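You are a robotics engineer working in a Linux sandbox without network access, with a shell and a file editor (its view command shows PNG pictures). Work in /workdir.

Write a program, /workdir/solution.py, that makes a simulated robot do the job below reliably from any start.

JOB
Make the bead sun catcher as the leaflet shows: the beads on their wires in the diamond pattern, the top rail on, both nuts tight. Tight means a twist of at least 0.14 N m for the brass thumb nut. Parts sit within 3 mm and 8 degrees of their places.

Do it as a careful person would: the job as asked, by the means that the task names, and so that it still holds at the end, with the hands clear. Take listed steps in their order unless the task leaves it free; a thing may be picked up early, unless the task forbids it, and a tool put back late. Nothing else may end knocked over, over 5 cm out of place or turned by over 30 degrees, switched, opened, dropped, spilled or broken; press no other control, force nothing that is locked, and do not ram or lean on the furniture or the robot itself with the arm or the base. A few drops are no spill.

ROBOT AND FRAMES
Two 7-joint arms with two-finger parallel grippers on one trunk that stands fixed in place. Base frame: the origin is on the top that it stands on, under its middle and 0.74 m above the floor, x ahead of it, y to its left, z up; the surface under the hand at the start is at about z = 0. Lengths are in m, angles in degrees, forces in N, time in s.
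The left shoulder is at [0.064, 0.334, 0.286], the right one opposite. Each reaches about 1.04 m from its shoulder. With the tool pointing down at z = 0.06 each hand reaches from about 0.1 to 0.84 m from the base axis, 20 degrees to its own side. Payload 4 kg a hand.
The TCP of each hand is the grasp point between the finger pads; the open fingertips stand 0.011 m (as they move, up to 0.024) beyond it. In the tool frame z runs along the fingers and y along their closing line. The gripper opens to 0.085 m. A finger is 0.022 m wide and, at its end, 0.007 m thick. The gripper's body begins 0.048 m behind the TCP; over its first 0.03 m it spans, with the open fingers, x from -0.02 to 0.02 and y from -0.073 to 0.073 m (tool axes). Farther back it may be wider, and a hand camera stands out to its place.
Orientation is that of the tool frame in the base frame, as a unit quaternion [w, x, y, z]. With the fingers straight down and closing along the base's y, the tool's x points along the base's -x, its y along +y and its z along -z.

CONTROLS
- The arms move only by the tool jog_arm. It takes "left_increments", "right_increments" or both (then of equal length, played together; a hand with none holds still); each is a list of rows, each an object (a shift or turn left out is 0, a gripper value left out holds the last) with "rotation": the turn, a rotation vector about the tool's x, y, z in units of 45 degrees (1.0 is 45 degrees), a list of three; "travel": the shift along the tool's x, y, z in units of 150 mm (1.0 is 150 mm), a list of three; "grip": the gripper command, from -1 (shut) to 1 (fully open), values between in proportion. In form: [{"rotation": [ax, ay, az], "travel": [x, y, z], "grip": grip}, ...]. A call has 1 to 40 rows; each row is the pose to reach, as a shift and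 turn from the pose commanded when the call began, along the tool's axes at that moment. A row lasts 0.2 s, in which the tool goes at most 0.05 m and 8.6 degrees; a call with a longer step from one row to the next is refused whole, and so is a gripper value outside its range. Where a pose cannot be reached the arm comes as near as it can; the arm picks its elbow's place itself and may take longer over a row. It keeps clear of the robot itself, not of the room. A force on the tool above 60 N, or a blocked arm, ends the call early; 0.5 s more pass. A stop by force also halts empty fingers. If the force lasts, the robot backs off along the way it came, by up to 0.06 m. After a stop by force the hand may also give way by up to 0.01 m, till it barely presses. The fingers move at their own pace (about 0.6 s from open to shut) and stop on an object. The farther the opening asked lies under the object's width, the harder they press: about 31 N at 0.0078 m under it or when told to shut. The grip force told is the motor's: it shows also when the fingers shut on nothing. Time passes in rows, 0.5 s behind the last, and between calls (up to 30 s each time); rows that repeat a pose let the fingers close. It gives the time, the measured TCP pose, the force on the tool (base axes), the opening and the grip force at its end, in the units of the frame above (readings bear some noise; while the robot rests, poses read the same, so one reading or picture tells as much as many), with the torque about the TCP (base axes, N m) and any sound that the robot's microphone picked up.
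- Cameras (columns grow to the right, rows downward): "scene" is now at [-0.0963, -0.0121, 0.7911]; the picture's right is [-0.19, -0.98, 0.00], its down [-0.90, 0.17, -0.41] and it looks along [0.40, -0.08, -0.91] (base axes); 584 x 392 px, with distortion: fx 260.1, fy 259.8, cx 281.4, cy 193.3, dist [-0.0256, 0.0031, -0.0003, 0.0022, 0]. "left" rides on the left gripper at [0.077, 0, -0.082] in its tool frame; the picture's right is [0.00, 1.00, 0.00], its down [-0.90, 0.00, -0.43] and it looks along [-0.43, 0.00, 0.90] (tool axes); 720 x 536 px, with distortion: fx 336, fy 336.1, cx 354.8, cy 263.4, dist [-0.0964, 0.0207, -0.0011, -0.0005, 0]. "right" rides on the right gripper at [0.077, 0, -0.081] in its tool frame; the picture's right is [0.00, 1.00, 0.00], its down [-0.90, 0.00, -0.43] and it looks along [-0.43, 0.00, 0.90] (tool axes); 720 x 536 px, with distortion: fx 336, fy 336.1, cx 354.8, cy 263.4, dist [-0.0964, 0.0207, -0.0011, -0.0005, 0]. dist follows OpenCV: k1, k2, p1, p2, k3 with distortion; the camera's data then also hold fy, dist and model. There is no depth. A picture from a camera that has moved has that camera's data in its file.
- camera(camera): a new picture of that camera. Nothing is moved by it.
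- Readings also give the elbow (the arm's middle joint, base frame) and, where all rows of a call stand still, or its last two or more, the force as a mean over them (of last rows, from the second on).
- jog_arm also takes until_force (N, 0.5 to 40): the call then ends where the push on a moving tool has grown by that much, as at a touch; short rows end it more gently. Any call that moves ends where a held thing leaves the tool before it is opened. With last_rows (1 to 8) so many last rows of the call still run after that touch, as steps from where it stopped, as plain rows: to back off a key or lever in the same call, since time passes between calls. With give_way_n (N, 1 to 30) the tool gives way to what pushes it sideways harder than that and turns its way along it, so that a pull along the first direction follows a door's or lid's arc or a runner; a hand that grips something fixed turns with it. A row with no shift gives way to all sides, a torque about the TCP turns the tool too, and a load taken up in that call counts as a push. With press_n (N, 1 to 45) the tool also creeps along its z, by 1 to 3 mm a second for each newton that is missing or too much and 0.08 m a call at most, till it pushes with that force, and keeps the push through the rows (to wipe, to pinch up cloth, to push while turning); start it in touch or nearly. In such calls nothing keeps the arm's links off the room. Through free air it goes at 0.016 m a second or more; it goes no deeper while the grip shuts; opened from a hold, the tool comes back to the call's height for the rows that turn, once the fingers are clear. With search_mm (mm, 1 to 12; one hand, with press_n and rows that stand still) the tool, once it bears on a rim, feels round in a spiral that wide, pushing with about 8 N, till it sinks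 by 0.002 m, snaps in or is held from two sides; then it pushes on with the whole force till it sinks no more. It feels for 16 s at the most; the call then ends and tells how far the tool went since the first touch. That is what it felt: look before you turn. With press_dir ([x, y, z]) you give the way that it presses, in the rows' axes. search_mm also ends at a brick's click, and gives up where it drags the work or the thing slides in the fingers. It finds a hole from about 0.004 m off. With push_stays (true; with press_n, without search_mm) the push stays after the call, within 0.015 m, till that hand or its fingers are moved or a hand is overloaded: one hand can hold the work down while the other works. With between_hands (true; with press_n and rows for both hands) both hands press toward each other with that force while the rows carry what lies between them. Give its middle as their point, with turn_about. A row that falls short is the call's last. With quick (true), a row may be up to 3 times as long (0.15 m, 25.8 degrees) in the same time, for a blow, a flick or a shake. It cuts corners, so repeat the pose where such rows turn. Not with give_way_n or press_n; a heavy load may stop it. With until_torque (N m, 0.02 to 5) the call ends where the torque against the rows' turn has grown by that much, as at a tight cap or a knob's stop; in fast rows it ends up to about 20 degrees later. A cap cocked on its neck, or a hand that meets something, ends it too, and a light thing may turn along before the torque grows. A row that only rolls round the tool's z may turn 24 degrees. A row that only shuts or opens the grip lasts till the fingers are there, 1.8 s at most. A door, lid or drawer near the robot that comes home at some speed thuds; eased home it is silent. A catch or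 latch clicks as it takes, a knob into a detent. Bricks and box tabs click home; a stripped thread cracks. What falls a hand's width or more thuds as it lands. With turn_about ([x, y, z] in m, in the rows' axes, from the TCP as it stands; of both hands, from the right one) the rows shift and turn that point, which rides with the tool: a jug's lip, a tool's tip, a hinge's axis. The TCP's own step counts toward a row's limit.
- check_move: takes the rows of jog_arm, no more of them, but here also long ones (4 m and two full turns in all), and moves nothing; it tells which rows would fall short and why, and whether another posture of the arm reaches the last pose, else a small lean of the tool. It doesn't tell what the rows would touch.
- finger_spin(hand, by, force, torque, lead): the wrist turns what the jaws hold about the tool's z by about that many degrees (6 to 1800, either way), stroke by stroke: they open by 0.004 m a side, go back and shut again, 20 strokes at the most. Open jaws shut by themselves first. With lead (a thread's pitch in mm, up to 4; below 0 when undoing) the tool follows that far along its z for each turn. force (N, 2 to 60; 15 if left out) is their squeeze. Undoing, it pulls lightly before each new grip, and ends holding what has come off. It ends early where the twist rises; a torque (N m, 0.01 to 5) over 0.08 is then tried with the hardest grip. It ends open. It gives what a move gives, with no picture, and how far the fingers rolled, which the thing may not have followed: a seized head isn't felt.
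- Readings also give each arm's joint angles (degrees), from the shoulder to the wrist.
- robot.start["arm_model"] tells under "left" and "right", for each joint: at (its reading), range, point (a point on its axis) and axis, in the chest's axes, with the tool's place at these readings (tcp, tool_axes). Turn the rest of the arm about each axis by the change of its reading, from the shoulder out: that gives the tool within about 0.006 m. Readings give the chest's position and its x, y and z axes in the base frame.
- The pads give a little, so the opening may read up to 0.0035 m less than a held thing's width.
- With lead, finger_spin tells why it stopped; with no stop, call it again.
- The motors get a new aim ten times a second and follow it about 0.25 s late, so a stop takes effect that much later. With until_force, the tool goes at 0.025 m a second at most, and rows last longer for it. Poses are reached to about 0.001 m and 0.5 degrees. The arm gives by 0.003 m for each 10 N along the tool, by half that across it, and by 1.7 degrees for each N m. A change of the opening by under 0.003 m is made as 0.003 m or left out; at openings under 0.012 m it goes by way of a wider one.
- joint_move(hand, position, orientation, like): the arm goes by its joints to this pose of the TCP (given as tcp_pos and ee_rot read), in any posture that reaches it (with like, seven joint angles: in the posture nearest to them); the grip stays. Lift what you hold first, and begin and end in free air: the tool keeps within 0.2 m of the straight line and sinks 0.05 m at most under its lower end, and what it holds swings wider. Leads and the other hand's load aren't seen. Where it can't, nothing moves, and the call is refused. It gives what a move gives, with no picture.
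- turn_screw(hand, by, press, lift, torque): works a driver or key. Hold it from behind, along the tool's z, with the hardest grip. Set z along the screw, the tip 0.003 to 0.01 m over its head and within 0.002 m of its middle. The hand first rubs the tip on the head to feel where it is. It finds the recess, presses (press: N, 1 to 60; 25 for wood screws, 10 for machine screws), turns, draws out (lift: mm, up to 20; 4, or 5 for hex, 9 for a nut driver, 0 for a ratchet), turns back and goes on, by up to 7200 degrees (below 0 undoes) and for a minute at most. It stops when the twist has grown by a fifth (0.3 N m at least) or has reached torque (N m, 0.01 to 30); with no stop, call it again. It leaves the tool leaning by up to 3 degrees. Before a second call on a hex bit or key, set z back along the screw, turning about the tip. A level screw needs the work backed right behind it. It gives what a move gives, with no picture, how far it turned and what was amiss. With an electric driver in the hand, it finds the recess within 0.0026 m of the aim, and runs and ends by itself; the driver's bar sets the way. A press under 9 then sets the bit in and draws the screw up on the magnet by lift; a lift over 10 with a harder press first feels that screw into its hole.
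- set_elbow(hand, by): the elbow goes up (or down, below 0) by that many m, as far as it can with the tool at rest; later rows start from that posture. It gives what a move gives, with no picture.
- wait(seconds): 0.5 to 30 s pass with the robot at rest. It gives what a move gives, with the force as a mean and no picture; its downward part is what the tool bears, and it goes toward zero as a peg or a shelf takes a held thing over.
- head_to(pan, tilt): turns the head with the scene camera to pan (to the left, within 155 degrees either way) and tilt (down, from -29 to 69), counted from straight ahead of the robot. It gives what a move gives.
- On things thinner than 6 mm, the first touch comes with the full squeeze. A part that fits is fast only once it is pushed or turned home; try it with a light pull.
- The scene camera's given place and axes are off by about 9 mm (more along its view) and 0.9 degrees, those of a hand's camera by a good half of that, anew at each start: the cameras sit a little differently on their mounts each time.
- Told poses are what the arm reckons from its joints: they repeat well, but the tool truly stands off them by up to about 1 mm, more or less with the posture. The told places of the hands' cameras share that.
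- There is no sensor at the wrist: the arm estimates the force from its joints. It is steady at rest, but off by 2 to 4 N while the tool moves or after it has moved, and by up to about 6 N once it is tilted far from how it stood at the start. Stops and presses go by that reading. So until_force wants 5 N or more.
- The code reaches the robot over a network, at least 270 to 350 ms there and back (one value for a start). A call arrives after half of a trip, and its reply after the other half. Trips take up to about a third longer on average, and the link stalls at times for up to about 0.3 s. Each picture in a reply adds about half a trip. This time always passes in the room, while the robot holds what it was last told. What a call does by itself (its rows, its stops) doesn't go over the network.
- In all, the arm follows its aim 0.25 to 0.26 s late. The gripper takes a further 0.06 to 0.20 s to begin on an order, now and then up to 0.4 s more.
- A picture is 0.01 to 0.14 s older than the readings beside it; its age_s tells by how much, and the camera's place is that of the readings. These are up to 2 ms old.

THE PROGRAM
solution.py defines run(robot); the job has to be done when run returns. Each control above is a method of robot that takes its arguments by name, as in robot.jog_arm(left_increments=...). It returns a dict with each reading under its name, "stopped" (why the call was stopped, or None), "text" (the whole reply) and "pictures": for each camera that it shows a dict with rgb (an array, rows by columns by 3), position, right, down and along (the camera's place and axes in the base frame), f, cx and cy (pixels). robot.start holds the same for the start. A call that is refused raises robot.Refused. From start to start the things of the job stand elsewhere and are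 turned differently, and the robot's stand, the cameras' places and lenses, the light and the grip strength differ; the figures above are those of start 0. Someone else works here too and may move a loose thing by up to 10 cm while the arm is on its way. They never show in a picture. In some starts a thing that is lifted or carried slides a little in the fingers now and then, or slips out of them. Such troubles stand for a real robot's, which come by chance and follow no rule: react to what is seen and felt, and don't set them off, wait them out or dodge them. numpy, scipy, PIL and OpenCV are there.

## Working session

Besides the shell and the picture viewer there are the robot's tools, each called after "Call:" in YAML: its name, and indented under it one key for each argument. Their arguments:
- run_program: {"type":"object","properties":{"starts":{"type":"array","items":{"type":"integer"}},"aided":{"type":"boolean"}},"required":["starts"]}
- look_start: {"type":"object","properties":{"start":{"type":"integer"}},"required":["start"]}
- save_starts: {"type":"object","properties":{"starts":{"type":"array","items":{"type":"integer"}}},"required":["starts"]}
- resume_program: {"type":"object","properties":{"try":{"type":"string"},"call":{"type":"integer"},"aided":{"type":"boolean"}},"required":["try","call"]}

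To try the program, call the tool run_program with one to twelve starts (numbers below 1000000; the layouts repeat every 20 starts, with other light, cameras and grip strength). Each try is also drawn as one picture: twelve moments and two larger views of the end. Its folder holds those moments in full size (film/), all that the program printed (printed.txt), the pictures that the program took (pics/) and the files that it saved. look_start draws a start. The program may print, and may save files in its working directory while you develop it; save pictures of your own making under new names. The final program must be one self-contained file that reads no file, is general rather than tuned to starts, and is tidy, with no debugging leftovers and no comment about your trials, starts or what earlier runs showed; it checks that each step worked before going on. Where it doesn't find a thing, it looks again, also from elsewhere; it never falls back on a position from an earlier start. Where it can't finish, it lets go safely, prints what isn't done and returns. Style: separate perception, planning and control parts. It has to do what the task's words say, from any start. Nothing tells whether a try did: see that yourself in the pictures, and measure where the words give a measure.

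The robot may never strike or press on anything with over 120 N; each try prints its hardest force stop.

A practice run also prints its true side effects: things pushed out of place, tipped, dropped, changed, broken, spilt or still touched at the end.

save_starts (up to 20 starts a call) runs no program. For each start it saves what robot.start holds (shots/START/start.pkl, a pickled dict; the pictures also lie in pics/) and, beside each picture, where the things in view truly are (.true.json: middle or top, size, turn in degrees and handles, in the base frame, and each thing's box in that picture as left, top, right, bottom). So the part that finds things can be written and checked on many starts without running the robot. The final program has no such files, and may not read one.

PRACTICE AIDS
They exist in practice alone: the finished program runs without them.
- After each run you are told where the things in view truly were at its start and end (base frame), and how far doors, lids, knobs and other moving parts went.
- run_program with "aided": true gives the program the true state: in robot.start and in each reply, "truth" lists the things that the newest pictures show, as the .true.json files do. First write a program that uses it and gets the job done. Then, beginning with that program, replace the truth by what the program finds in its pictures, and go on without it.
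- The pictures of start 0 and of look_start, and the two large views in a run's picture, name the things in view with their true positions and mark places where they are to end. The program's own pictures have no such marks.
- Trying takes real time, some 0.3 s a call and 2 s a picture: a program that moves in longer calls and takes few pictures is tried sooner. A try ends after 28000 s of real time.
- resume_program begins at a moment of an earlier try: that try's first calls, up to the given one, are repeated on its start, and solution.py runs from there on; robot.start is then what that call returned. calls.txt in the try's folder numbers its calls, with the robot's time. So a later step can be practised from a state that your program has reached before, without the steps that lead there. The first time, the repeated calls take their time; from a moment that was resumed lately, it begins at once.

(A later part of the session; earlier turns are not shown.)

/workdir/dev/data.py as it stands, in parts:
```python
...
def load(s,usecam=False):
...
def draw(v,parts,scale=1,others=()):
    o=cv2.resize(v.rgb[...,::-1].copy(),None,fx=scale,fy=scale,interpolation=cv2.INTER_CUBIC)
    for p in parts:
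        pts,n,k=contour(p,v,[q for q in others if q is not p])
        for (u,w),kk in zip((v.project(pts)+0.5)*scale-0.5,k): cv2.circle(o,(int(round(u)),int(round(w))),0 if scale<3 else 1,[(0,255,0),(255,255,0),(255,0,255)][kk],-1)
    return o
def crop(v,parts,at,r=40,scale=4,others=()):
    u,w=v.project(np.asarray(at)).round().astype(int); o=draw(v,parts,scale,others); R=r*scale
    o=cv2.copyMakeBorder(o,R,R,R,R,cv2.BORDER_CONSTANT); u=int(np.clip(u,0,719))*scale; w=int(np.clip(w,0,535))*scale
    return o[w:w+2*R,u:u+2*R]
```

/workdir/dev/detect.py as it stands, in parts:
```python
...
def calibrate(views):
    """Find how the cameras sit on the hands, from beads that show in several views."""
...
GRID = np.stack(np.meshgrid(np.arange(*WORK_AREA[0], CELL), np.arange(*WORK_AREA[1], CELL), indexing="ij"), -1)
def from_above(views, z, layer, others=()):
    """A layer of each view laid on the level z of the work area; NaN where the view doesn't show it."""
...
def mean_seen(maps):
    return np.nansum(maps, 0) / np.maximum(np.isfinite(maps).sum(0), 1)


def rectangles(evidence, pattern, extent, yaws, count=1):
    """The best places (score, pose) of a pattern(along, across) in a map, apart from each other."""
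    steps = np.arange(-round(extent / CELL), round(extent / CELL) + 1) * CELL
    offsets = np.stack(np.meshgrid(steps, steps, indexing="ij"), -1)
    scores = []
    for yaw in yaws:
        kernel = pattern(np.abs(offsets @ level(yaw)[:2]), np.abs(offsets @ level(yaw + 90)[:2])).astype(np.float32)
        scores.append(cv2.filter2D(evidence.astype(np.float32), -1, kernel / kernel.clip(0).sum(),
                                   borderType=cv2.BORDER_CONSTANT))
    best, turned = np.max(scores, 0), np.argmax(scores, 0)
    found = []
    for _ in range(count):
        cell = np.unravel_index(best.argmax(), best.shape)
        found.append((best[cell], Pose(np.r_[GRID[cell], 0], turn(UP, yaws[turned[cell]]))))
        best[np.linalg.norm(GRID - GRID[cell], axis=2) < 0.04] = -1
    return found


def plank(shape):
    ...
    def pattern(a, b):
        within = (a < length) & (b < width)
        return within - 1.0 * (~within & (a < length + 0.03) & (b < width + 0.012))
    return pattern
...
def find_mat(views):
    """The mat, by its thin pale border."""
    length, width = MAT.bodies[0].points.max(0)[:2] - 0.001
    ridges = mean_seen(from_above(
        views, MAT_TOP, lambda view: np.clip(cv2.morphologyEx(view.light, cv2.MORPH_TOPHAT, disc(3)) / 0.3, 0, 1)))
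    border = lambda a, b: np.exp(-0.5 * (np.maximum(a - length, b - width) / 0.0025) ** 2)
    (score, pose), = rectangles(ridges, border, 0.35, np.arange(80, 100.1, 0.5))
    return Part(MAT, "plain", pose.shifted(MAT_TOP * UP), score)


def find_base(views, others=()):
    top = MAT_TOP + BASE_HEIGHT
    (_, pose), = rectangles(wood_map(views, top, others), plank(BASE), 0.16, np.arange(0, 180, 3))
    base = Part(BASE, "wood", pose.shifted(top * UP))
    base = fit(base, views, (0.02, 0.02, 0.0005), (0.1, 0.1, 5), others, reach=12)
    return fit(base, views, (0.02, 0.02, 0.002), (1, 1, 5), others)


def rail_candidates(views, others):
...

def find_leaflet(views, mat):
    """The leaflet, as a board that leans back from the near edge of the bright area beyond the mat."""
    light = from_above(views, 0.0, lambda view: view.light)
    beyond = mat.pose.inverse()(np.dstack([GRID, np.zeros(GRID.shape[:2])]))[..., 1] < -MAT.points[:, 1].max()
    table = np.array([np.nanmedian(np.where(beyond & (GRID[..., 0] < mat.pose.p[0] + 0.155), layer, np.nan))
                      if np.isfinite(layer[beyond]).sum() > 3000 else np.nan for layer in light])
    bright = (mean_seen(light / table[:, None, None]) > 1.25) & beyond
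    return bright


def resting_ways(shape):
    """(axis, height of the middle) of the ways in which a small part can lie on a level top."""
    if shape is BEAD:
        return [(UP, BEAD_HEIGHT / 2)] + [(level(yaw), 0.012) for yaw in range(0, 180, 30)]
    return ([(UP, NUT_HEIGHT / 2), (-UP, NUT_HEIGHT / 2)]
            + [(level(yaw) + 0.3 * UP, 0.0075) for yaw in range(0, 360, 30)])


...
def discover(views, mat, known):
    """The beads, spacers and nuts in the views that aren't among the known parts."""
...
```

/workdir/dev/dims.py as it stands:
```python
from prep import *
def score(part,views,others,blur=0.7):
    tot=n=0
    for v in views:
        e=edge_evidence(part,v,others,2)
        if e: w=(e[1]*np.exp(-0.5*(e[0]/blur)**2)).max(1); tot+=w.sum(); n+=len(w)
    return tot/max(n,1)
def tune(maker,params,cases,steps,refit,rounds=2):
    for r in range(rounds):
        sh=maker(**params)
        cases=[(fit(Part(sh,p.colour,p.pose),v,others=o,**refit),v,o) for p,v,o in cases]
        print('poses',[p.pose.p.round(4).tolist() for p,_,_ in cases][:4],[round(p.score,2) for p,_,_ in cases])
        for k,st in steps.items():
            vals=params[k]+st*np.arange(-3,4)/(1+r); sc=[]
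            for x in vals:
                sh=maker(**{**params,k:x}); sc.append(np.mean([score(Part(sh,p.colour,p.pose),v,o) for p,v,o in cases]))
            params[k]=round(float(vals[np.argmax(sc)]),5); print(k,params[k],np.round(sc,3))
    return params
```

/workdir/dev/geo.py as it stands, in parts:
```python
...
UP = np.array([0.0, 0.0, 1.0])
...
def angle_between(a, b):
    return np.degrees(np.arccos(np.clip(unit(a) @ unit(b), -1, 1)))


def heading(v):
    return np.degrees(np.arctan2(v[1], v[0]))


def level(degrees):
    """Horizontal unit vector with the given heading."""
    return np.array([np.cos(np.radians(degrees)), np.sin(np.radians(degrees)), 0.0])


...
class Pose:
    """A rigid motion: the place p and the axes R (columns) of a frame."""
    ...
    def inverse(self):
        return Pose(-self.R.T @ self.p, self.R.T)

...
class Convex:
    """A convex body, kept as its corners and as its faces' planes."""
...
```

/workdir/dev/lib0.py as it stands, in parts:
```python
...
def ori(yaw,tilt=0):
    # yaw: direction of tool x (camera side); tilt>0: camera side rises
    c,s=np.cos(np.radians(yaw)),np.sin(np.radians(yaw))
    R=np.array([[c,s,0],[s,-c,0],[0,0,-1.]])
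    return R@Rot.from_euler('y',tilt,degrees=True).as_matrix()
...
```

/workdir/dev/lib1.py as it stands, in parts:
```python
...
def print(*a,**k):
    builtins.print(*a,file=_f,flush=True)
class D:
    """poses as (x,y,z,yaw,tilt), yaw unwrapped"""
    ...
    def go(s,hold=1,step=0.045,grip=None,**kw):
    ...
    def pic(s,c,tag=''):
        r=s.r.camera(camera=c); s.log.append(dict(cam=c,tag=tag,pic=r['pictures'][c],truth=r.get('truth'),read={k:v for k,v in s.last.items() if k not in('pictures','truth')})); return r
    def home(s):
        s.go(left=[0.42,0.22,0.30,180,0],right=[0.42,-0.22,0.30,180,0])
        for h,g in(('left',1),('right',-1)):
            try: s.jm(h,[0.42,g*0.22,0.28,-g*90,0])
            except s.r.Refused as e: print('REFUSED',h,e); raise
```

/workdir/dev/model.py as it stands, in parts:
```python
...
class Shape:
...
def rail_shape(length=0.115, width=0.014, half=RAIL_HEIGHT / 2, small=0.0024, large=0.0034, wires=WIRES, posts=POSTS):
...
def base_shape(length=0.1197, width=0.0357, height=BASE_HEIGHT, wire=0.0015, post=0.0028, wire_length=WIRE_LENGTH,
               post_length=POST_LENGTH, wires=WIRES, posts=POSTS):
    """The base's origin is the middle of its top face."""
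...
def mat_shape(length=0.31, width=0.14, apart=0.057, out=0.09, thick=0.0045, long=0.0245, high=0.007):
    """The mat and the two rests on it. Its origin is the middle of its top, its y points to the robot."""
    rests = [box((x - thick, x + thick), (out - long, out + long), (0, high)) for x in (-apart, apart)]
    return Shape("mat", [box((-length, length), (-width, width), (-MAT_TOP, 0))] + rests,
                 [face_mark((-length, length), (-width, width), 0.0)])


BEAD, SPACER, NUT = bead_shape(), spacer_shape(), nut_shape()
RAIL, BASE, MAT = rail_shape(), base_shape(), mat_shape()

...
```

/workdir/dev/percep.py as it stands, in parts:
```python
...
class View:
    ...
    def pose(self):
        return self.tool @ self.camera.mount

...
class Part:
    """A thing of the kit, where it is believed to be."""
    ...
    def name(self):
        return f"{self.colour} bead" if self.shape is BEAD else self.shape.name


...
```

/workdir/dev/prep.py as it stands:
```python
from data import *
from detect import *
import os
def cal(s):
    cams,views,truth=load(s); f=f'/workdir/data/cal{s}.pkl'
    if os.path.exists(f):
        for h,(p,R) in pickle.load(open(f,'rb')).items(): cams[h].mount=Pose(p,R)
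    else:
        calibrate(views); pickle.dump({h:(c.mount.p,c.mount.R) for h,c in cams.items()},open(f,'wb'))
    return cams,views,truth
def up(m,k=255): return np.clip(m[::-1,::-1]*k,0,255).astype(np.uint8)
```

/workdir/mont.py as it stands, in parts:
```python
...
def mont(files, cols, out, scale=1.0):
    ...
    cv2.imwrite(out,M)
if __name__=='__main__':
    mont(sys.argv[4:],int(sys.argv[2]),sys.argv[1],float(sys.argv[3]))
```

View /workdir/v/a.png

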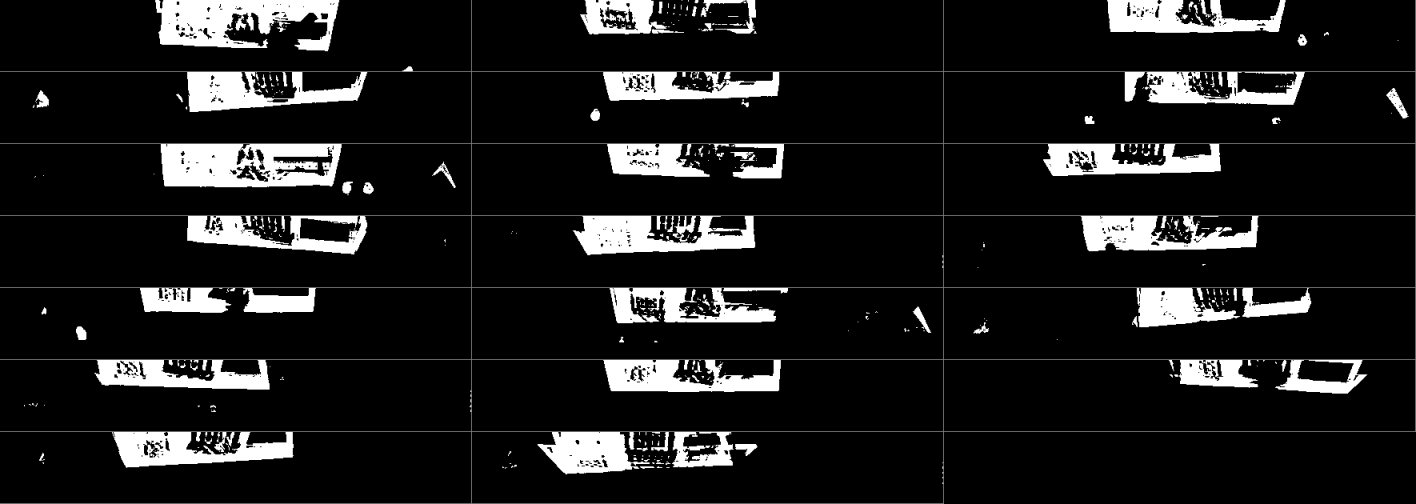

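```bash
cd /workdir && python - <<'E'
s=open('dev/model.py').read()
s=s.replace('''BEAD, SPACER, NUT = ''','''def leaflet_shape(length=0.21, slope=0.297, lean=20):
    """A tent card. Its origin is the middle of its near foot, its y points to the robot."""
    back, high = slope * np.sin(np.radians(lean)), slope * np.cos(np.radians(lean))
    return Shape("leaflet", [Convex([(x, y, z) for x in (-length, length) for y, z in ((0, 0), (-back, high), (-2 * back, 0))])], [])


BEAD, SPACER, NUT = ''').replace("RAIL, BASE, MAT = rail_shape(), base_shape(), mat_shape()","RAIL, BASE, MAT, LEAFLET = rail_shape(), base_shape(), mat_shape(), leaflet_shape()")
open('dev/model.py','w').write(s)
s=open('dev/detect.py').read()
a=s.index("def find_leaflet"); b=s.index("def resting_ways")
s=s[:a]+'''def find_leaflet(views, mat):
    """The leaflet, by the pale margin along its foot beyond the mat."""
    shade = mean_seen(from_above(views, 0.0, lambda view: np.log(view.light + 0.05)))
    past = -mat.pose.inverse()(np.dstack([GRID, np.zeros(GRID.shape[:2])]))[..., 1] - MAT.points[:, 1].max()
    evidence = np.clip(shade - np.median(shade[(past > 0.005) & (past < 0.02)]), -0.1, 0.35) * (past > 0.005)
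    length = LEAFLET.points[:, 0].max()
    margin = lambda a, b: (np.abs(a) < length + 0.02) * (np.abs(b) < 0.012) * np.where((b < 0) & (np.abs(a) < length), 1, -1)
    (score, pose), = rectangles(evidence, margin, 0.25, np.arange(70, 110.1, 1))
    return Part(LEAFLET, "white", pose, score)


'''+s[b:]
s=s.replace("pattern(np.abs(offsets @ level(yaw)[:2]), np.abs(offsets @ level(yaw + 90)[:2]))","pattern(offsets @ level(yaw)[:2], offsets @ level(yaw + 90)[:2])")
s=s.replace('''        within = (a < length) & (b < width)
        return within - 1.0 * (~within & (a < length + 0.03) & (b < width + 0.012))''','''        within = (np.abs(a) < length) & (np.abs(b) < width)
        return within - 1.0 * (~within & (np.abs(a) < length + 0.03) & (np.abs(b) < width + 0.012))''')
s=s.replace("np.maximum(a - length, b - width)","np.maximum(np.abs(a) - length, np.abs(b) - width)")
open('dev/detect.py','w').write(s)
E
cat > /tmp/t.py <<'E'
import sys,warnings; sys.path.insert(0,'/workdir/dev')
from dims import *
out=[];C=[]
for s in (0,3,7,19):
    cams,views,truth=cal(s)
    mat=find_mat(views); lf=find_leaflet(views,mat); print(lf.pose.p,heading(lf.pose.R[:,0]),lf.score); C.append((lf,views,[]))
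P=tune(leaflet_shape,dict(length=0.21,slope=0.297,lean=20),C,dict(lean=3,length=0.002,slope=0.01),dict(shift=(.003,.003,.0001),tilt=(.01,.01,.5)))
sh=leaflet_shape(**P)
mont([draw(v[i],[Part(sh,'white',p.pose)]) for p,v,o in C[:2] for i in (1,6,8)],3,'/workdir/v/a.png',0.7)
E
python /tmp/t.py 2>&1 | tail -20
```

```text
[ 0.48  -0.012  0.   ] 88.0 0.30991125
[ 0.514 -0.086  0.   ] 94.0 0.38881633
[0.518 0.038 0.   ] 88.0 0.32974717
[0.506 0.156 0.   ] 93.0 0.33595482
poses [[0.4803, -0.0117, 0.0], [0.5152, -0.0842, 0.0], [0.5193, 0.0358, 0.0], [0.5066, 0.1548, -0.0]] [np.float64(0.4), np.float64(0.43), np.float64(0.5), np.float64(0.31)]
lean 26.0 [0.332 0.373 0.411 0.453 0.481 0.517 0.471]
length 0.21 [0.378 0.37  0.37  0.517 0.429 0.397 0.365]
slope 0.327 [0.497 0.502 0.503 0.517 0.498 0.498 0.521]
poses [[0.4802, -0.0117, 0.0], [0.5154, -0.0845, 0.0], [0.5192, 0.0357, 0.0], [0.5067, 0.1543, -0.0]] [np.float64(0.5), np.float64(0.5), np.float64(0.56), np.float64(0.36)]
lean 26.0 [0.448 0.476 0.504 0.528 0.508 0.456 0.424]
length 0.21 [0.319 0.336 0.399 0.528 0.465 0.387 0.373]
slope 0.327 [0.524 0.512 0.52  0.528 0.514 0.516 0.511]
```

View /workdir/v/a.png

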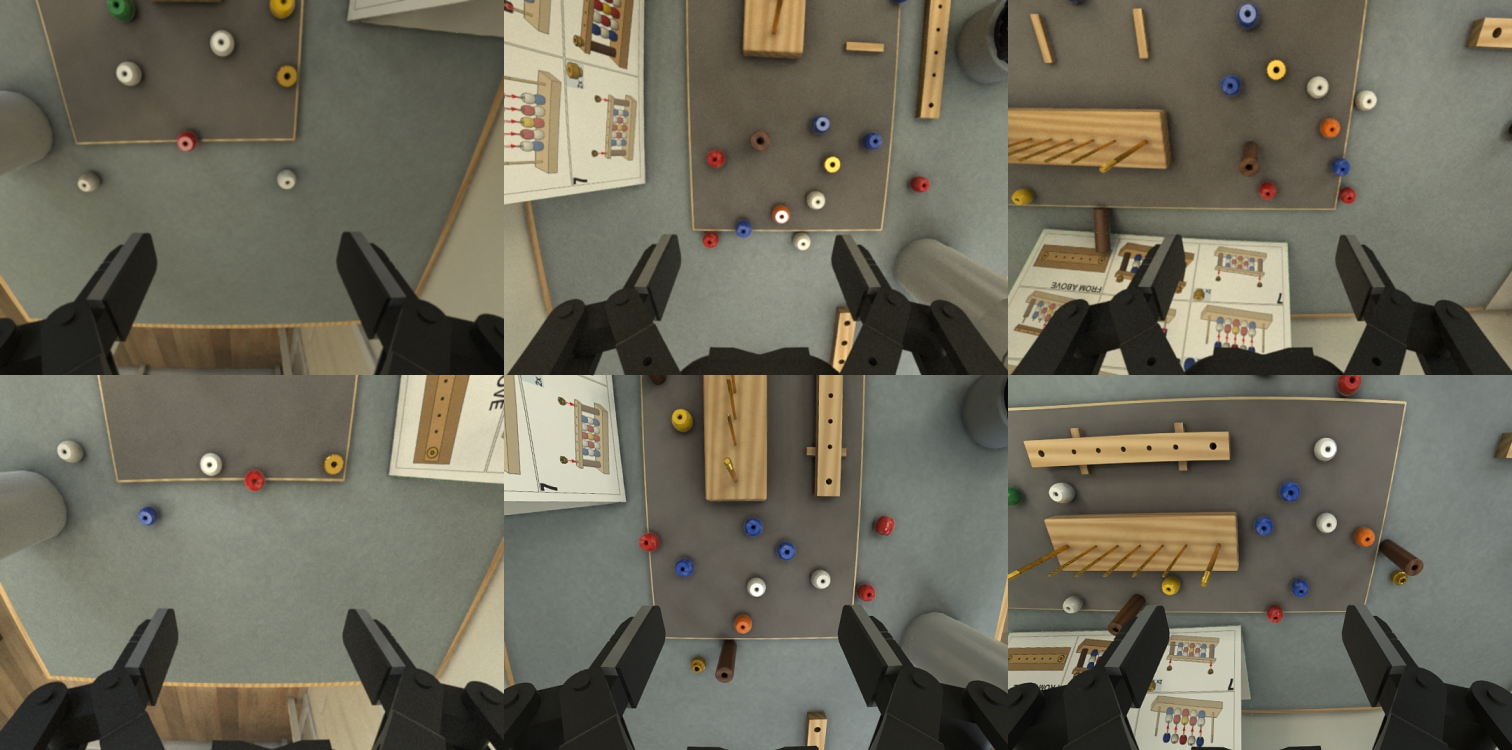

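```bash
cd /workdir && sed -i 's/slope=0.297, lean=20/slope=0.297, lean=26/' dev/model.py && cat > dev/t_disc.py <<'E'
import sys,warnings; sys.path.insert(0,'/workdir/dev')
from prep import *
import os
def big(s,views):
    f=f'/workdir/data/big{s}.pkl'
    if os.path.exists(f): return [Part(sh,c,Pose(p,R),sc) for (sh,c),(p,R,sc) in zip(((MAT,'plain'),(LEAFLET,'white'),(BASE,'wood'),(RAIL,'wood')),pickle.load(open(f,'rb')))]
    mat=find_mat(views); lf=find_leaflet(views,mat); base=find_base(views,[lf]); rail=rail_candidates(views,[lf,base])[0]
    pickle.dump([(p.pose.p,p.pose.R,p.score) for p in(mat,lf,base,rail)],open(f,'wb')); return mat,lf,base,rail
if __name__=='__main__':
  for s in eval(sys.argv[1]):
    cams,views,truth=cal(s); mat,lf,base,rail=big(s,views); t=time.time()
    F=discover(views,mat,[lf,base,rail]); t=time.time()-t
    pickle.dump([(p.shape.name,p.colour,p.pose.p,p.pose.R,p.score) for p in F],open(f'/workdir/data/found{s}.pkl','wb'))
    used=set(); errs=[]; msg=[]; sc=[]
    for u in truth:
        if 'bead' not in u['name']: continue
        d=[np.linalg.norm(p.pose.p-u['centre']) if p.shape is BEAD and u['name'].startswith(p.colour) else 9 for p in F]; k=int(np.argmin(d))
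        if d[k]>0.01: msg.append(f"MISS {u['name'][:5]} {u['centre']} {u['tilt']}"); continue
        used.add(k); errs.append(d[k]*1000); sc.append(F[k].score); ti=angle_between(F[k].pose.axis,UP)
        if abs(abs(90-ti)-abs(90-u['tilt']))>6 or d[k]>0.002: msg.append(f"TILT {u['name'][:5]} {u['centre']} {u['tilt']} got {ti:.0f} {F[k].pose.p.round(3)} {F[k].score:.2f}")
    print(s,'%.1fs'%t,'n',len(errs),'max %.1f'%max(errs),'minscore %.2f'%min(sc),'base %.2f rail %.2f'%(base.score,rail.score),msg)
    print('     ',' | '.join(f"{p.name.replace(' bead','')} {p.pose.p[0]:.2f},{p.pose.p[1]:.2f},{p.pose.p[2]*1000:.0f} t{angle_between(p.pose.axis,UP):.0f} s{p.score:.2f} f{p.info[0]:.1f} n{p.info[1]:.0f}" for k,p in enumerate(F) if k not in used and not(p.colour in('green','orange') and p.score>0.55)),flush=True)
E
export OMP_NUM_THREADS=1 OPENBLAS_NUM_THREADS=1; python dev/t_disc.py 'range(0,10)' > /tmp/a 2>&1 & python dev/t_disc.py 'range(10,20)' > /tmp/b 2>&1; wait; cat /tmp/a /tmp/b
```

```text
0 10.8s n 14 max 1.1 minscore 0.55 base 0.56 rail 0.65 ['MISS white [0.144, -0.405, 0.011] 0']
      yellow 0.29,0.58,9 t85 s0.70 f1.0 n2 | green 0.24,-0.21,21 t0 s0.49 f0.9 n5 | nut 0.23,0.17,20 t0 s0.37 f1.0 n6
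1 10.1s n 15 max 1.1 minscore 0.43 base 0.53 rail 0.71 ['TILT white [0.245, -0.174, 0.021] 0 got 96 [ 0.245 -0.174  0.022] 0.43']
      nut 0.39,0.28,22 t0 s0.40 f0.7 n5 | orange 0.34,0.34,20 t0 s0.55 f0.8 n5 | nut 0.48,-0.18,11 t73 s0.36 f1.0 n4
2 12.2s n 15 max 1.3 minscore 0.34 base 0.56 rail 0.75 ['TILT red r [0.156, 0.19, 0.012] 106 got 89 [0.157 0.191 0.012] 0.34']
      nut 0.46,0.22,21 t0 s0.37 f1.0 n5 | yellow 0.34,0.58,9 t84 s0.68 f1.0 n2 | nut 0.46,-0.14,20 t0 s0.34 f1.0 n4 | green 0.29,-0.21,21 t0 s0.50 f0.9 n6
3 10.2s n 15 max 1.7 minscore 0.39 base 0.57 rail 0.71 ['TILT white [0.285, -0.086, 0.021] 0 got 85 [ 0.284 -0.086  0.021] 0.39']
      nut 0.41,0.36,8 t0 s0.49 f0.9 n4 | nut 0.45,-0.28,22 t0 s0.36 f1.0 n3
4 9.4s n 14 max 1.4 minscore 0.56 base 0.57 rail 0.77 ['MISS white [0.144, -0.211, 0.011] 0']
      nut 0.30,0.30,22 t0 s0.42 f0.8 n5 | nut 0.51,-0.23,11 t0 s0.37 f1.0 n5
5 11.8s n 15 max 0.9 minscore 0.57 base 0.52 rail 0.76 []
      yellow 0.34,0.53,8 t85 s0.54 f1.0 n2 | nut 0.42,-0.38,22 t0 s0.43 f1.0 n4 | spacer 0.35,-0.40,42 t0 s0.36 f1.0 n5 | nut 0.22,0.13,21 t0 s0.35 f1.0 n7 | orange 0.34,0.19,20 t0 s0.54 f0.8 n5
6 9.3s n 15 max 1.3 minscore 0.52 base 0.52 rail 0.61 []
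      nut 0.46,0.33,10 t77 s0.38 f1.0 n4 | orange 0.34,0.29,22 t85 s0.35 f0.8 n5
7 8.1s n 15 max 1.2 minscore 0.56 base 0.54 rail 0.73 []
      nut 0.22,0.33,12 t0 s0.43 f0.9 n4 | spacer 0.30,0.37,11 t92 s0.34 f0.6 n5 | nut 0.43,-0.10,22 t0 s0.40 f1.0 n5
8 10.2s n 14 max 3.4 minscore 0.42 base 0.42 rail 0.54 ['MISS white [0.17, -0.133, 0.011] 0', 'TILT red r [0.143, 0.222, 0.011] 180 got 0 [0.145 0.222 0.013] 0.47']
      nut 0.24,0.30,22 t0 s0.40 f0.9 n5 | orange 0.34,0.29,21 t0 s0.53 f0.8 n5 | green 0.29,-0.16,21 t0 s0.45 f0.8 n5
9 9.4s n 15 max 1.4 minscore 0.59 base 0.57 rail 0.65 []
      yellow 0.34,0.53,9 t93 s0.62 f1.0 n2 | nut 0.35,-0.32,23 t0 s0.41 f0.8 n5 | nut 0.39,0.17,21 t0 s0.37 f0.8 n5 | spacer 0.51,0.16,11 t88 s0.36 f1.0 n3
10 11.8s n 14 max 1.7 minscore 0.42 base 0.45 rail 0.65 ['MISS white [0.185, 0.432, 0.011] 0', 'TILT white [0.37, -0.191, 0.021] 0 got 92 [ 0.37  -0.191  0.021] 0.42']
      nut 0.27,0.29,22 t0 s0.40 f0.7 n5 | spacer 0.37,-0.59,8 t99 s0.33 f1.0 n1 | nut 0.44,0.05,21 t0 s0.35 f1.0 n5
11 13.0s n 14 max 2.9 minscore 0.40 base 0.51 rail 0.71 ['TILT red r [0.332, -0.316, 0.011] 0 got 0 [ 0.331 -0.316  0.013] 0.55', 'MISS white [0.156, -0.173, 0.011] 0', 'TILT white [0.237, -0.16, 0.021] 0 got 94 [ 0.236 -0.16   0.022] 0.40', 'TILT white [0.39, -0.349, 0.011] 180 got 0 [ 0.389 -0.349  0.014] 0.52']
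      nut 0.51,-0.25,9 t0 s0.34 f1.0 n5
12 10.8s n 15 max 1.4 minscore 0.37 base 0.59 rail 0.74 ['TILT white [0.429, -0.126, 0.021] 0 got 92 [ 0.429 -0.126  0.022] 0.43', 'TILT white [0.217, -0.099, 0.021] 0 got 84 [ 0.217 -0.099  0.022] 0.38', 'TILT blue  [0.514, 0.212, 0.011] 180 got 83 [0.515 0.211 0.011] 0.37']
      nut 0.34,0.24,23 t0 s0.34 f0.7 n5 | orange 0.34,0.34,21 t0 s0.53 f0.7 n5
13 13.5s n 14 max 1.3 minscore 0.56 base 0.57 rail 0.76 ['MISS white [0.141, -0.147, 0.011] 0']
      nut 0.39,-0.21,22 t0 s0.35 f1.0 n4
14 9.1s n 14 max 1.6 minscore 0.38 base 0.51 rail 0.70 ['MISS white [0.141, -0.181, 0.011] 0', 'TILT red r [0.445, 0.205, 0.021] 0 got 90 [0.446 0.204 0.022] 0.38']
      nut 0.41,0.29,22 t0 s0.37 f0.8 n4 | nut 0.33,-0.28,22 t0 s0.44 f1.0 n5 | green 0.29,-0.16,21 t0 s0.52 f0.8 n6 | orange 0.34,0.29,21 t0 s0.49 f0.7 n5
15 9.6s n 15 max 1.4 minscore 0.35 base 0.61 rail 0.80 ['TILT white [0.145, 0.051, 0.011] 0 got 89 [0.145 0.051 0.012] 0.35', 'TILT white [0.166, -0.217, 0.011] 0 got 74 [ 0.165 -0.217  0.011] 0.36', 'TILT white [0.312, -0.115, 0.021] 0 got 77 [ 0.312 -0.115  0.022] 0.45']
      nut 0.50,0.33,8 t70 s0.34 f0.9 n2 | nut 0.36,-0.10,22 t0 s0.35 f1.0 n7
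16 9.9s n 14 max 1.0 minscore 0.49 base 0.57 rail 0.73 ['MISS white [0.17, 0.164, 0.011] 0']
      nut 0.43,0.37,21 t0 s0.43 f1.0 n4 | nut 0.45,-0.20,19 t0 s0.36 f1.0 n4 | green 0.29,-0.11,21 t0 s0.53 f0.9 n7 | orange 0.34,0.34,21 t0 s0.51 f0.8 n5
17 13.2s n 14 max 0.8 minscore 0.34 base 0.53 rail 0.75 ['MISS white [0.192, 0.041, 0.021] 0', 'TILT white [0.196, -0.014, 0.021] 0 got 98 [ 0.196 -0.014  0.021] 0.34']
      yellow 0.34,0.53,9 t85 s0.47 f1.0 n2 | spacer 0.35,0.59,8 t99 s0.44 f0.9 n1 | nut 0.37,-0.40,22 t53 s0.36 f0.9 n5 | orange 0.34,0.19,21 t0 s0.52 f0.8 n5
18 10.7s n 14 max 1.8 minscore 0.52 base 0.52 rail 0.69 ['MISS white [0.143, -0.11, 0.011] 0']
      nut 0.29,0.21,22 t0 s0.42 f0.8 n5 | nut 0.42,-0.09,22 t0 s0.39 f1.0 n5
19 9.0s n 15 max 2.4 minscore 0.35 base 0.54 rail 0.76 ['TILT white [0.178, -0.078, 0.011] 0 got 89 [ 0.178 -0.078  0.011] 0.35', 'TILT blue  [0.194, 0.388, 0.021] 0 got 0 [0.194 0.387 0.023] 0.58']
      nut 0.29,0.43,12 t0 s0.39 f1.0 n5 | orange 0.34,0.39,22 t0 s0.55 f0.8 n5
```

```bash
cd /workdir && cat > /tmp/t.py <<'E'
import sys,warnings; sys.path.insert(0,'/workdir/dev')
from dims import *
from t_disc import big
N=[];S=[];B=[]
for s in (3,5,7,9):
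    cams,views,truth=cal(s); o=list(big(s,views)[1:])
    F=pickle.load(open(f'/workdir/data/found{s}.pkl','rb'))
    for n,c,p,R,sc in F:
        if n=='nut' and not(s==3 and p[1]>0): N.append((Part(NUT,c,Pose(p,R)),views,o))
        if n=='spacer': S.append((Part(SPACER,c,Pose(p,R)),views,o))
        if n=='bead' and c in('red','blue') and R[2,2]>0.99 and len(B)<3*(1+(s-3)/2): B.append((Part(BEAD,c,Pose(p,R)),views,o))
rf=dict(shift=(.01,.01,.01),tilt=(.1,.1,.1))
print(tune(bead_shape,dict(radius=0.012,half=0.011,flat=0.008,bore=0.0025),B,dict(flat=0.0002,radius=0.0002,half=0.0003,bore=0.0002),rf))
print(tune(nut_shape,dict(head=0.009,collar=0.0055,half=0.006,under=0.0,bore=0.003),N,dict(head=0.0004,under=0.001,half=0.0005,bore=0.0003,collar=0.0005),rf,3))
print(tune(spacer_shape,dict(radius=0.009,half=0.035,bore=0.0035),S,dict(radius=0.0004,half=0.001,bore=0.0003),dict(shift=(.01,.01,.01),tilt=(3,3,3)),3))
E
python /tmp/t.py 2>&1 | grep -v '^[a-z_]* [-0-9]' | sed 's/np.float64//g'
```

```text
poses [[0.1751, 0.2477, 0.0117], [0.4166, 0.2101, 0.021], [0.36, -0.3018, 0.0209], [0.2872, -0.3169, 0.0211]] [(0.64), (0.64), (0.59), (0.67), (0.75), (0.66), (0.57), (0.66), (0.57), (0.64), (0.62), (0.64)]
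poses [[0.1752, 0.2476, 0.0119], [0.4165, 0.2102, 0.021], [0.36, -0.3016, 0.0212], [0.2872, -0.3168, 0.0211]] [(0.68), (0.69), (0.68), (0.73), (0.79), (0.69), (0.59), (0.73), (0.64), (0.65), (0.7), (0.67)]
{'radius': 0.0116, 'half': 0.0107, 'flat': 0.0082, 'bore': 0.0023}
poses [[0.4474, -0.2817, 0.0237], [0.4193, -0.3754, 0.0226], [0.2161, 0.1309, 0.0207], [0.2213, 0.3296, 0.0126]] [(0.42), (0.43), (0.34), (0.43), (0.4), (0.41), (0.38)]
poses [[0.4477, -0.2821, 0.0223], [0.4194, -0.3755, 0.0223], [0.2169, 0.1305, 0.0217], [0.2213, 0.3294, 0.0127]] [(0.48), (0.57), (0.48), (0.6), (0.51), (0.51), (0.51)]
poses [[0.448, -0.2826, 0.0212], [0.4194, -0.3757, 0.022], [0.217, 0.1305, 0.022], [0.2213, 0.3293, 0.0129]] [(0.61), (0.67), (0.63), (0.71), (0.65), (0.64), (0.67)]
{'head': 0.01007, 'collar': 0.00275, 'half': 0.00467, 'under': 0.00317, 'bore': 0.0031}
poses [[0.3514, -0.3957, 0.0438], [0.3014, 0.3671, 0.0109], [0.5143, 0.1607, 0.0101]] [(0.36), (0.35), (0.39)]
poses [[0.3514, -0.3957, 0.0437], [0.3014, 0.3671, 0.0109], [0.5143, 0.1607, 0.0102]] [(0.37), (0.36), (0.39)]
poses [[0.3514, -0.3957, 0.0437], [0.3014, 0.367, 0.0109], [0.5144, 0.1607, 0.0101]] [(0.37), (0.36), (0.39)]
{'radius': 0.00913, 'half': 0.035, 'bore': 0.00265}
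```

```bash
cd /workdir && python - <<'E'
import pickle
for s in (1,3,6,15):
    print(s,[(n,p.round(3).tolist()) for n,c,p,R,sc in pickle.load(open(f'/workdir/data/found{s}.pkl','rb')) if n!='bead'])
E
cat solution.py | head -40
```

```text
1 [('nut', [0.392, 0.283, 0.022]), ('nut', [0.485, -0.184, 0.011])]
3 [('nut', [0.41, 0.36, 0.008]), ('nut', [0.448, -0.283, 0.022])]
6 [('nut', [0.456, 0.333, 0.01])]
15 [('nut', [0.499, 0.332, 0.008]), ('nut', [0.361, -0.1, 0.022])]
import sys; sys.path.insert(0,'/workdir/dev')
from lib1 import *
from lib1 import print
def run(robot):
    d=D(robot); d.home()
    # right hand is photographed by the left



    d.go(right=[0.40,-0.10,0.16,0,0])

    d.go(left=[0.36,0.22,0.25,40,0])
    d.go(left=[0.40,0.14,0.24,75,-40]); d.pic('left')
    d.go(right=[0.40,-0.10,0.16,-30,0]); d.pic('left')
    d.go(right=[0.40,-0.10,0.16,60,0],grip=-0.43); d.pic('left')
    d.go(right=[0.40,-0.10,0.16,150,0]); d.pic('left')
    d.go(right=[0.40,-0.25,0.2,90,0])
    d.go(left=[0.30,0.10,0.22,20,-45]); d.pic('left')
    d.go(left=[0.30,0.20,0.22,-20,-45]); d.pic('left')
    for g in (0,-0.2,-0.3,-0.43,-0.6,-1,-0.43,1):
        d.go(right=[0.40,-0.25,0.2,90,0],grip=g,hold=0)
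    # reach tests
    d.go(right=[0.30,-0.30,0.15,90,0])
    for yaw,tilt in((0,0),(0,15),(0,25),(0,35),(0,45),(90,0),(45,30),(60,40),(-45,30),(150,-30)):
        t=np.array([0.136,-0.327,0.027,yaw,tilt]); r=robot.check_move(right_increments=d.rows('right',t,12)); print(t,r['text'])
    for t in ([0.088,-0.012,0.026,90,0],[0.088,-0.07,0.026,90,0],[0.088,-0.012,0.026,90,20],[0.088,-0.012,0.026,0,0],[0.093,0.196,0.026,90,0],[0.137,0.30,0.026,90,0],[0.14,-0.2,0.026,90,0],[0.14,-0.2,0.026,90,-20],[0.14,-0.2,0.026,45,20]):
        t=np.array(t); r=robot.check_move(right_increments=d.rows('right',t,12)); print(t,r['text'])
    d.go(left=[0.35,0.35,0.22,-90,0])
    for t in ([0.136,-0.327,0.027,0,0],[0.136,-0.327,0.027,-90,0],[0.136,-0.327,0.027,-45,0],[0.093,0.196,0.026,-90,0],[0.093,0.196,0.026,-90,25]):
        t=np.array(t); r=robot.check_move(left_increments=d.rows('left',t,16)); print(t,r['text'])
    pickle.dump(d.log,open('log.pkl','wb'))
```

```bash
cd /workdir && cat > solution.py <<'E'
import sys; sys.path.insert(0,'/workdir/dev')
from lib1 import *
from lib1 import print
def run(robot):
    s=int(os.getcwd().split('start')[-1])
    d=D(robot); d.home()
    for tag,(x,y,z,yaw,t) in dict(A=(0.36,0.35,0.22,90,0),B=(0.40,0.20,0.24,0,0),D=(0.30,0.15,0.21,0,-15),F=(0.33,0.20,0.22,90,15),C=(0.32,0.15,0.22,180,0)).items():
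        d.go(left=[x,y,z,-yaw,t],right=[x,-y,z,yaw,t]); d.pic('left',tag); d.pic('right',tag)
    d.go(left=[0.36,0.3,0.25,-90,0],right=[0.36,-0.3,0.25,90,0])
    def look(h,x,y,z,yaw,t,dist=0.06):
        R=ori(yaw,t); p=np.array([x,y,z])-R@[0.025,0,dist]
        d.go(**{h:[p[0],p[1],0.22,yaw,t]},hold=0); d.go(**{h:[*p,yaw,t]}); d.pic(h,'close'); d.go(**{h:[p[0],p[1],0.22,yaw,t]},hold=0)
    if s==3:
        look('right',0.448,-0.283,0.02,90,0,0.05); look('right',0.448,-0.283,0.02,90,-30,0.07)
        look('left',0.41,0.36,0.01,0,0,0.06); look('left',0.41,0.36,0.01,0,-30,0.08); look('left',0.365,0.335,0.06,-90,-20,0.06)
    if s==15:
        look('left',0.499,0.332,0.01,-90,0,0.05); look('left',0.499,0.332,0.01,-90,-30,0.07);look('left',0.499,0.332,0.01,-170,0,0.05); look('left',0.499,0.332,0.01,-170,-30,0.07)
    if s==6:
        look('left',0.456,0.333,0.01,-90,0,0.05); look('left',0.456,0.333,0.01,-90,-30,0.07);look('left',0.456,0.333,0.01,-170,0,0.05); look('left',0.456,0.333,0.01,-170,-30,0.07)
    if s==7:
        look('left',0.30,0.37,0.01,-90,0,0.07); look('left',0.30,0.37,0.01,-30,-20,0.08)
        look('left',0.35,0.08,0.115,-170,0,0.055); look('left',0.35,0.08,0.115,-170,-35,0.06); look('left',0.35,0.08,0.115,-20,-35,0.06)
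        d.go(left=[0.36,0.3,0.25,-90,0])
        look('right',0.43,-0.10,0.02,150,-30,0.1); look('right',0.19,-0.02,0.02,20,0,0.07)
    pickle.dump(d.log,open('log.pkl','wb'))
E
```

```text
(no output)
```

Call:
run_program:
  starts: [3,6,7,15]
  aided: true

```text
start 3: the program ran to its end; ended at 64 s after 39 calls; force stops 0; side effects: none; picture: runs/008_start3/film.png
truly, at the start (base frame, m): sun catcher base middle [0.35, 0.007, 0.068], turned -90.0 degrees; blue resin bead middle [0.225, -0.345, 0.011], turned -88.0 degrees; white resin bead middle [0.243, 0.226, 0.021], turned 85.0 degrees; red resin bead middle [0.36, -0.302, 0.021], turned 124.0 degrees; white resin bead middle [0.326, 0.236, 0.021], turned 134.0 degrees; blue resin bead middle [0.289, 0.189, 0.021], turned 92.0 degrees; white resin bead middle [0.285, -0.086, 0.021], turned -55.0 degrees; red resin bead middle [0.176, 0.248, 0.011], turned -59.0 degrees; yellow resin bead middle [0.414, 0.032, 0.021], turned -63.0 degrees; red resin bead middle [0.462, 0.177, 0.021], turned 100.0 degrees; white resin bead middle [0.449, -0.128, 0.021], turned -19.0 degrees; blue resin bead middle [0.418, 0.21, 0.021], turned -71.0 degrees; white resin bead middle [0.141, -0.265, 0.011], turned -76.0 degrees; red resin bead middle [0.158, 0.158, 0.012], turned 160.0 degrees; white resin bead middle [0.311, -0.284, 0.021], turned 17.0 degrees; blue resin bead middle [0.33, 0.159, 0.021], turned 84.0 degrees
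truly, at the end (base frame, m): sun catcher base middle [0.35, 0.007, 0.068], turned -90.0 degrees; blue resin bead middle [0.225, -0.345, 0.011], turned -88.0 degrees; white resin bead middle [0.243, 0.226, 0.021], turned 85.0 degrees; red resin bead middle [0.36, -0.302, 0.021], turned 124.0 degrees; white resin bead middle [0.326, 0.236, 0.021], turned 134.0 degrees; blue resin bead middle [0.289, 0.189, 0.021], turned 92.0 degrees; white resin bead middle [0.285, -0.086, 0.021], turned -55.0 degrees; red resin bead middle [0.176, 0.248, 0.011], turned -59.0 degrees; yellow resin bead middle [0.414, 0.032, 0.021], turned -63.0 degrees; red resin bead middle [0.462, 0.177, 0.021], turned 100.0 degrees; white resin bead middle [0.449, -0.128, 0.021], turned -19.0 degrees; blue resin bead middle [0.418, 0.21, 0.021], turned -71.0 degrees; white resin bead middle [0.141, -0.265, 0.011], turned -76.0 degrees; red resin bead middle [0.158, 0.158, 0.012], turned 160.0 degrees; white resin bead middle [0.311, -0.284, 0.021], turned 17.0 degrees; blue resin bead middle [0.33, 0.159, 0.021], turned 84.0 degrees

start 6: the program ran to its end; ended at 68 s after 35 calls; force stops 0; side effects: none; picture: runs/008_start6/film.png
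truly, at the start (base frame, m): sun catcher base middle [0.35, 0.007, 0.068], turned -90.0 degrees; blue resin bead middle [0.142, -0.203, 0.011], turned -39.0 degrees; white resin bead middle [0.395, 0.264, 0.021], turned -39.0 degrees; red resin bead middle [0.382, -0.349, 0.011], turned 57.0 degrees; white resin bead middle [0.169, 0.197, 0.012], turned 50.0 degrees; blue resin bead middle [0.355, 0.331, 0.011], turned -133.0 degrees; white resin bead middle [0.238, 0.001, 0.021], turned -180.0 degrees; red resin bead middle [0.44, 0.279, 0.021], turned 103.0 degrees; yellow resin bead middle [0.454, -0.186, 0.021], turned 102.0 degrees; red resin bead middle [0.207, 0.144, 0.021], turned 110.0 degrees; white resin bead middle [0.484, -0.264, 0.012], turned 69.0 degrees; blue resin bead middle [0.426, 0.178, 0.021], turned 113.0 degrees; white resin bead middle [0.141, -0.293, 0.011], turned 84.0 degrees; red resin bead middle [0.33, 0.19, 0.021], turned -178.0 degrees; white resin bead middle [0.485, -0.316, 0.011], turned 57.0 degrees; blue resin bead middle [0.228, 0.304, 0.021], turned 110.0 degrees
truly, at the end (base frame, m): sun catcher base middle [0.35, 0.007, 0.068], turned -90.0 degrees; blue resin bead middle [0.142, -0.203, 0.011], turned -39.0 degrees; white resin bead middle [0.395, 0.264, 0.021], turned -39.0 degrees; red resin bead middle [0.382, -0.349, 0.011], turned 57.0 degrees; white resin bead middle [0.169, 0.197, 0.012], turned 50.0 degrees; blue resin bead middle [0.355, 0.331, 0.011], turned -133.0 degrees; white resin bead middle [0.238, 0.001, 0.021], turned -180.0 degrees; red resin bead middle [0.44, 0.279, 0.021], turned 103.0 degrees; yellow resin bead middle [0.454, -0.186, 0.021], turned 102.0 degrees; red resin bead middle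 [0.207, 0.144, 0.021], turned 110.0 degrees; white resin bead middle [0.484, -0.264, 0.012], turned 69.0 degrees; blue resin bead middle [0.426, 0.178, 0.021], turned 113.0 degrees; white resin bead middle [0.141, -0.293, 0.011], turned 84.0 degrees; red resin bead middle [0.33, 0.19, 0.021], turned -178.0 degrees; white resin bead middle [0.485, -0.316, 0.011], turned 57.0 degrees; blue resin bead middle [0.228, 0.304, 0.021], turned 110.0 degrees

start 7: the program ran to its end; ended at 79 s after 48 calls; force stops 0; side effects: none; picture: runs/008_start7/film.png
truly, at the start (base frame, m): sun catcher base middle [0.35, 0.007, 0.068], turned -90.0 degrees; blue resin bead middle [0.175, -0.288, 0.011], turned 71.0 degrees; white resin bead middle [0.237, 0.123, 0.021], turned 47.0 degrees; red resin bead middle [0.291, -0.326, 0.012], turned -174.0 degrees; white resin bead middle [0.323, 0.244, 0.021], turned 21.0 degrees; blue resin bead middle [0.463, 0.305, 0.021], turned 35.0 degrees; white resin bead middle [0.214, -0.207, 0.021], turned -162.0 degrees; red resin bead middle [0.175, 0.132, 0.011], turned -105.0 degrees; yellow resin bead middle [0.423, 0.052, 0.021], turned -76.0 degrees; red resin bead middle [0.417, 0.275, 0.021], turned -130.0 degrees; white resin bead middle [0.361, -0.234, 0.021], turned 89.0 degrees; blue resin bead middle [0.461, 0.201, 0.021], turned -178.0 degrees; white resin bead middle [0.235, -0.354, 0.011], turned 80.0 degrees; red resin bead middle [0.255, 0.273, 0.021], turned -50.0 degrees; white resin bead middle [0.373, -0.321, 0.011], turned 152.0 degrees; blue resin bead middle [0.178, 0.189, 0.011], turned 163.0 degrees
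truly, at the end (base frame, m): sun catcher base middle [0.35, 0.007, 0.068], turned -90.0 degrees; blue resin bead middle [0.175, -0.288, 0.011], turned 71.0 degrees; white resin bead middle [0.237, 0.123, 0.021], turned 47.0 degrees; red resin bead middle [0.291, -0.326, 0.012], turned -174.0 degrees; white resin bead middle [0.323, 0.244, 0.021], turned 21.0 degrees; blue resin bead middle [0.463, 0.305, 0.021], turned 35.0 degrees; white resin bead middle [0.214, -0.207, 0.021], turned -162.0 degrees; red resin bead middle [0.175, 0.132, 0.011], turned -105.0 degrees; yellow resin bead middle [0.423, 0.052, 0.021], turned -76.0 degrees; red resin bead middle [0.417, 0.275, 0.021], turned -130.0 degrees; white resin bead middle [0.361, -0.234, 0.021], turned 89.0 degrees; blue resin bead middle [0.461, 0.201, 0.021], turned -178.0 degrees; white resin bead middle [0.235, -0.354, 0.011], turned 80.0 degrees; red resin bead middle [0.255, 0.273, 0.021], turned -50.0 degrees; white resin bead middle [0.373, -0.321, 0.011], turned 152.0 degrees; blue resin bead middle [0.178, 0.189, 0.011], turned 163.0 degrees

start 15: the program ran to its end; ended at 61 s after 35 calls; force stops 0; side effects: none; picture: runs/008_start15/film.png
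truly, at the start (base frame, m): sun catcher base middle [0.35, 0.107, 0.068], turned -90.0 degrees; blue resin bead middle [0.281, 0.158, 0.021], turned -71.0 degrees; white resin bead middle [0.213, 0.387, 0.021], turned -156.0 degrees; red resin bead middle [0.359, -0.227, 0.012], turned -169.0 degrees; white resin bead middle [0.423, 0.274, 0.021], turned 68.0 degrees; blue resin bead middle [0.287, 0.229, 0.021], turned 92.0 degrees; white resin bead middle [0.145, 0.051, 0.011], turned 9.0 degrees; red resin bead middle [0.291, 0.323, 0.021], turned 11.0 degrees; yellow resin bead middle [0.376, -0.138, 0.021], turned -179.0 degrees; red resin bead middle [0.139, 0.165, 0.011], turned -9.0 degrees; white resin bead middle [0.453, 0.075, 0.021], turned 120.0 degrees; blue resin bead middle [0.31, 0.27, 0.021], turned 110.0 degrees; white resin bead middle [0.166, -0.217, 0.011], turned -90.0 degrees; red resin bead middle [0.438, 0.4, 0.021], turned -13.0 degrees; white resin bead middle [0.312, -0.115, 0.021], turned -97.0 degrees; blue resin bead middle [0.511, 0.306, 0.012], turned -49.0 degrees
truly, at the end (base frame, m): sun catcher base middle [0.35, 0.107, 0.068], turned -90.0 degrees; blue resin bead middle [0.281, 0.158, 0.021], turned -71.0 degrees; white resin bead middle [0.213, 0.387, 0.021], turned -156.0 degrees; red resin bead middle [0.359, -0.227, 0.012], turned -169.0 degrees; white resin bead middle [0.423, 0.274, 0.021], turned 68.0 degrees; blue resin bead middle [0.287, 0.229, 0.021], turned 92.0 degrees; white resin bead middle [0.145, 0.051, 0.011], turned 9.0 degrees; red resin bead middle [0.291, 0.323, 0.021], turned 11.0 degrees; yellow resin bead middle [0.376, -0.138, 0.021], turned -179.0 degrees; red resin bead middle [0.139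, 0.165, 0.011], turned -9.0 degrees; white resin bead middle [0.453, 0.075, 0.021], turned 120.0 degrees; blue resin bead middle [0.31, 0.27, 0.021], turned 110.0 degrees; white resin bead middle [0.166, -0.217, 0.011], turned -90.0 degrees; red resin bead middle [0.438, 0.4, 0.021], turned -13.0 degrees; white resin bead middle [0.312, -0.115, 0.021], turned -97.0 degrees; blue resin bead middle [0.511, 0.306, 0.012], turned -49.0 degrees
```

```bash
cd /workdir && for s in 3 6 7 15; do cp runs/008_start$s/log.pkl data/c$s.pkl; done; grep -h "stop [^N]" runs/008*/log.txt | cut -c1-200; cat > /tmp/t.py <<'E'
import sys,warnings; sys.path.insert(0,'/workdir/dev')
from prep import *
out=[]
for s in (3,6,15):
    cams,views,truth=load(f'/workdir/data/c{s}.pkl'); calibrate(views[:10])
    for v in views[10:]:
        out.append(crop(v,[],v.tool([0.025,0,0.06]),50,3))
mont(out,5,'/workdir/v/a.png',1)
cams,views,truth=load(f'/workdir/data/c7.pkl')
mont([v.rgb[:420,60:660,::-1] for v in views[11:]],3,'/workdir/v/b.png',1)
E
python /tmp/t.py
```

```text
(no output)
```

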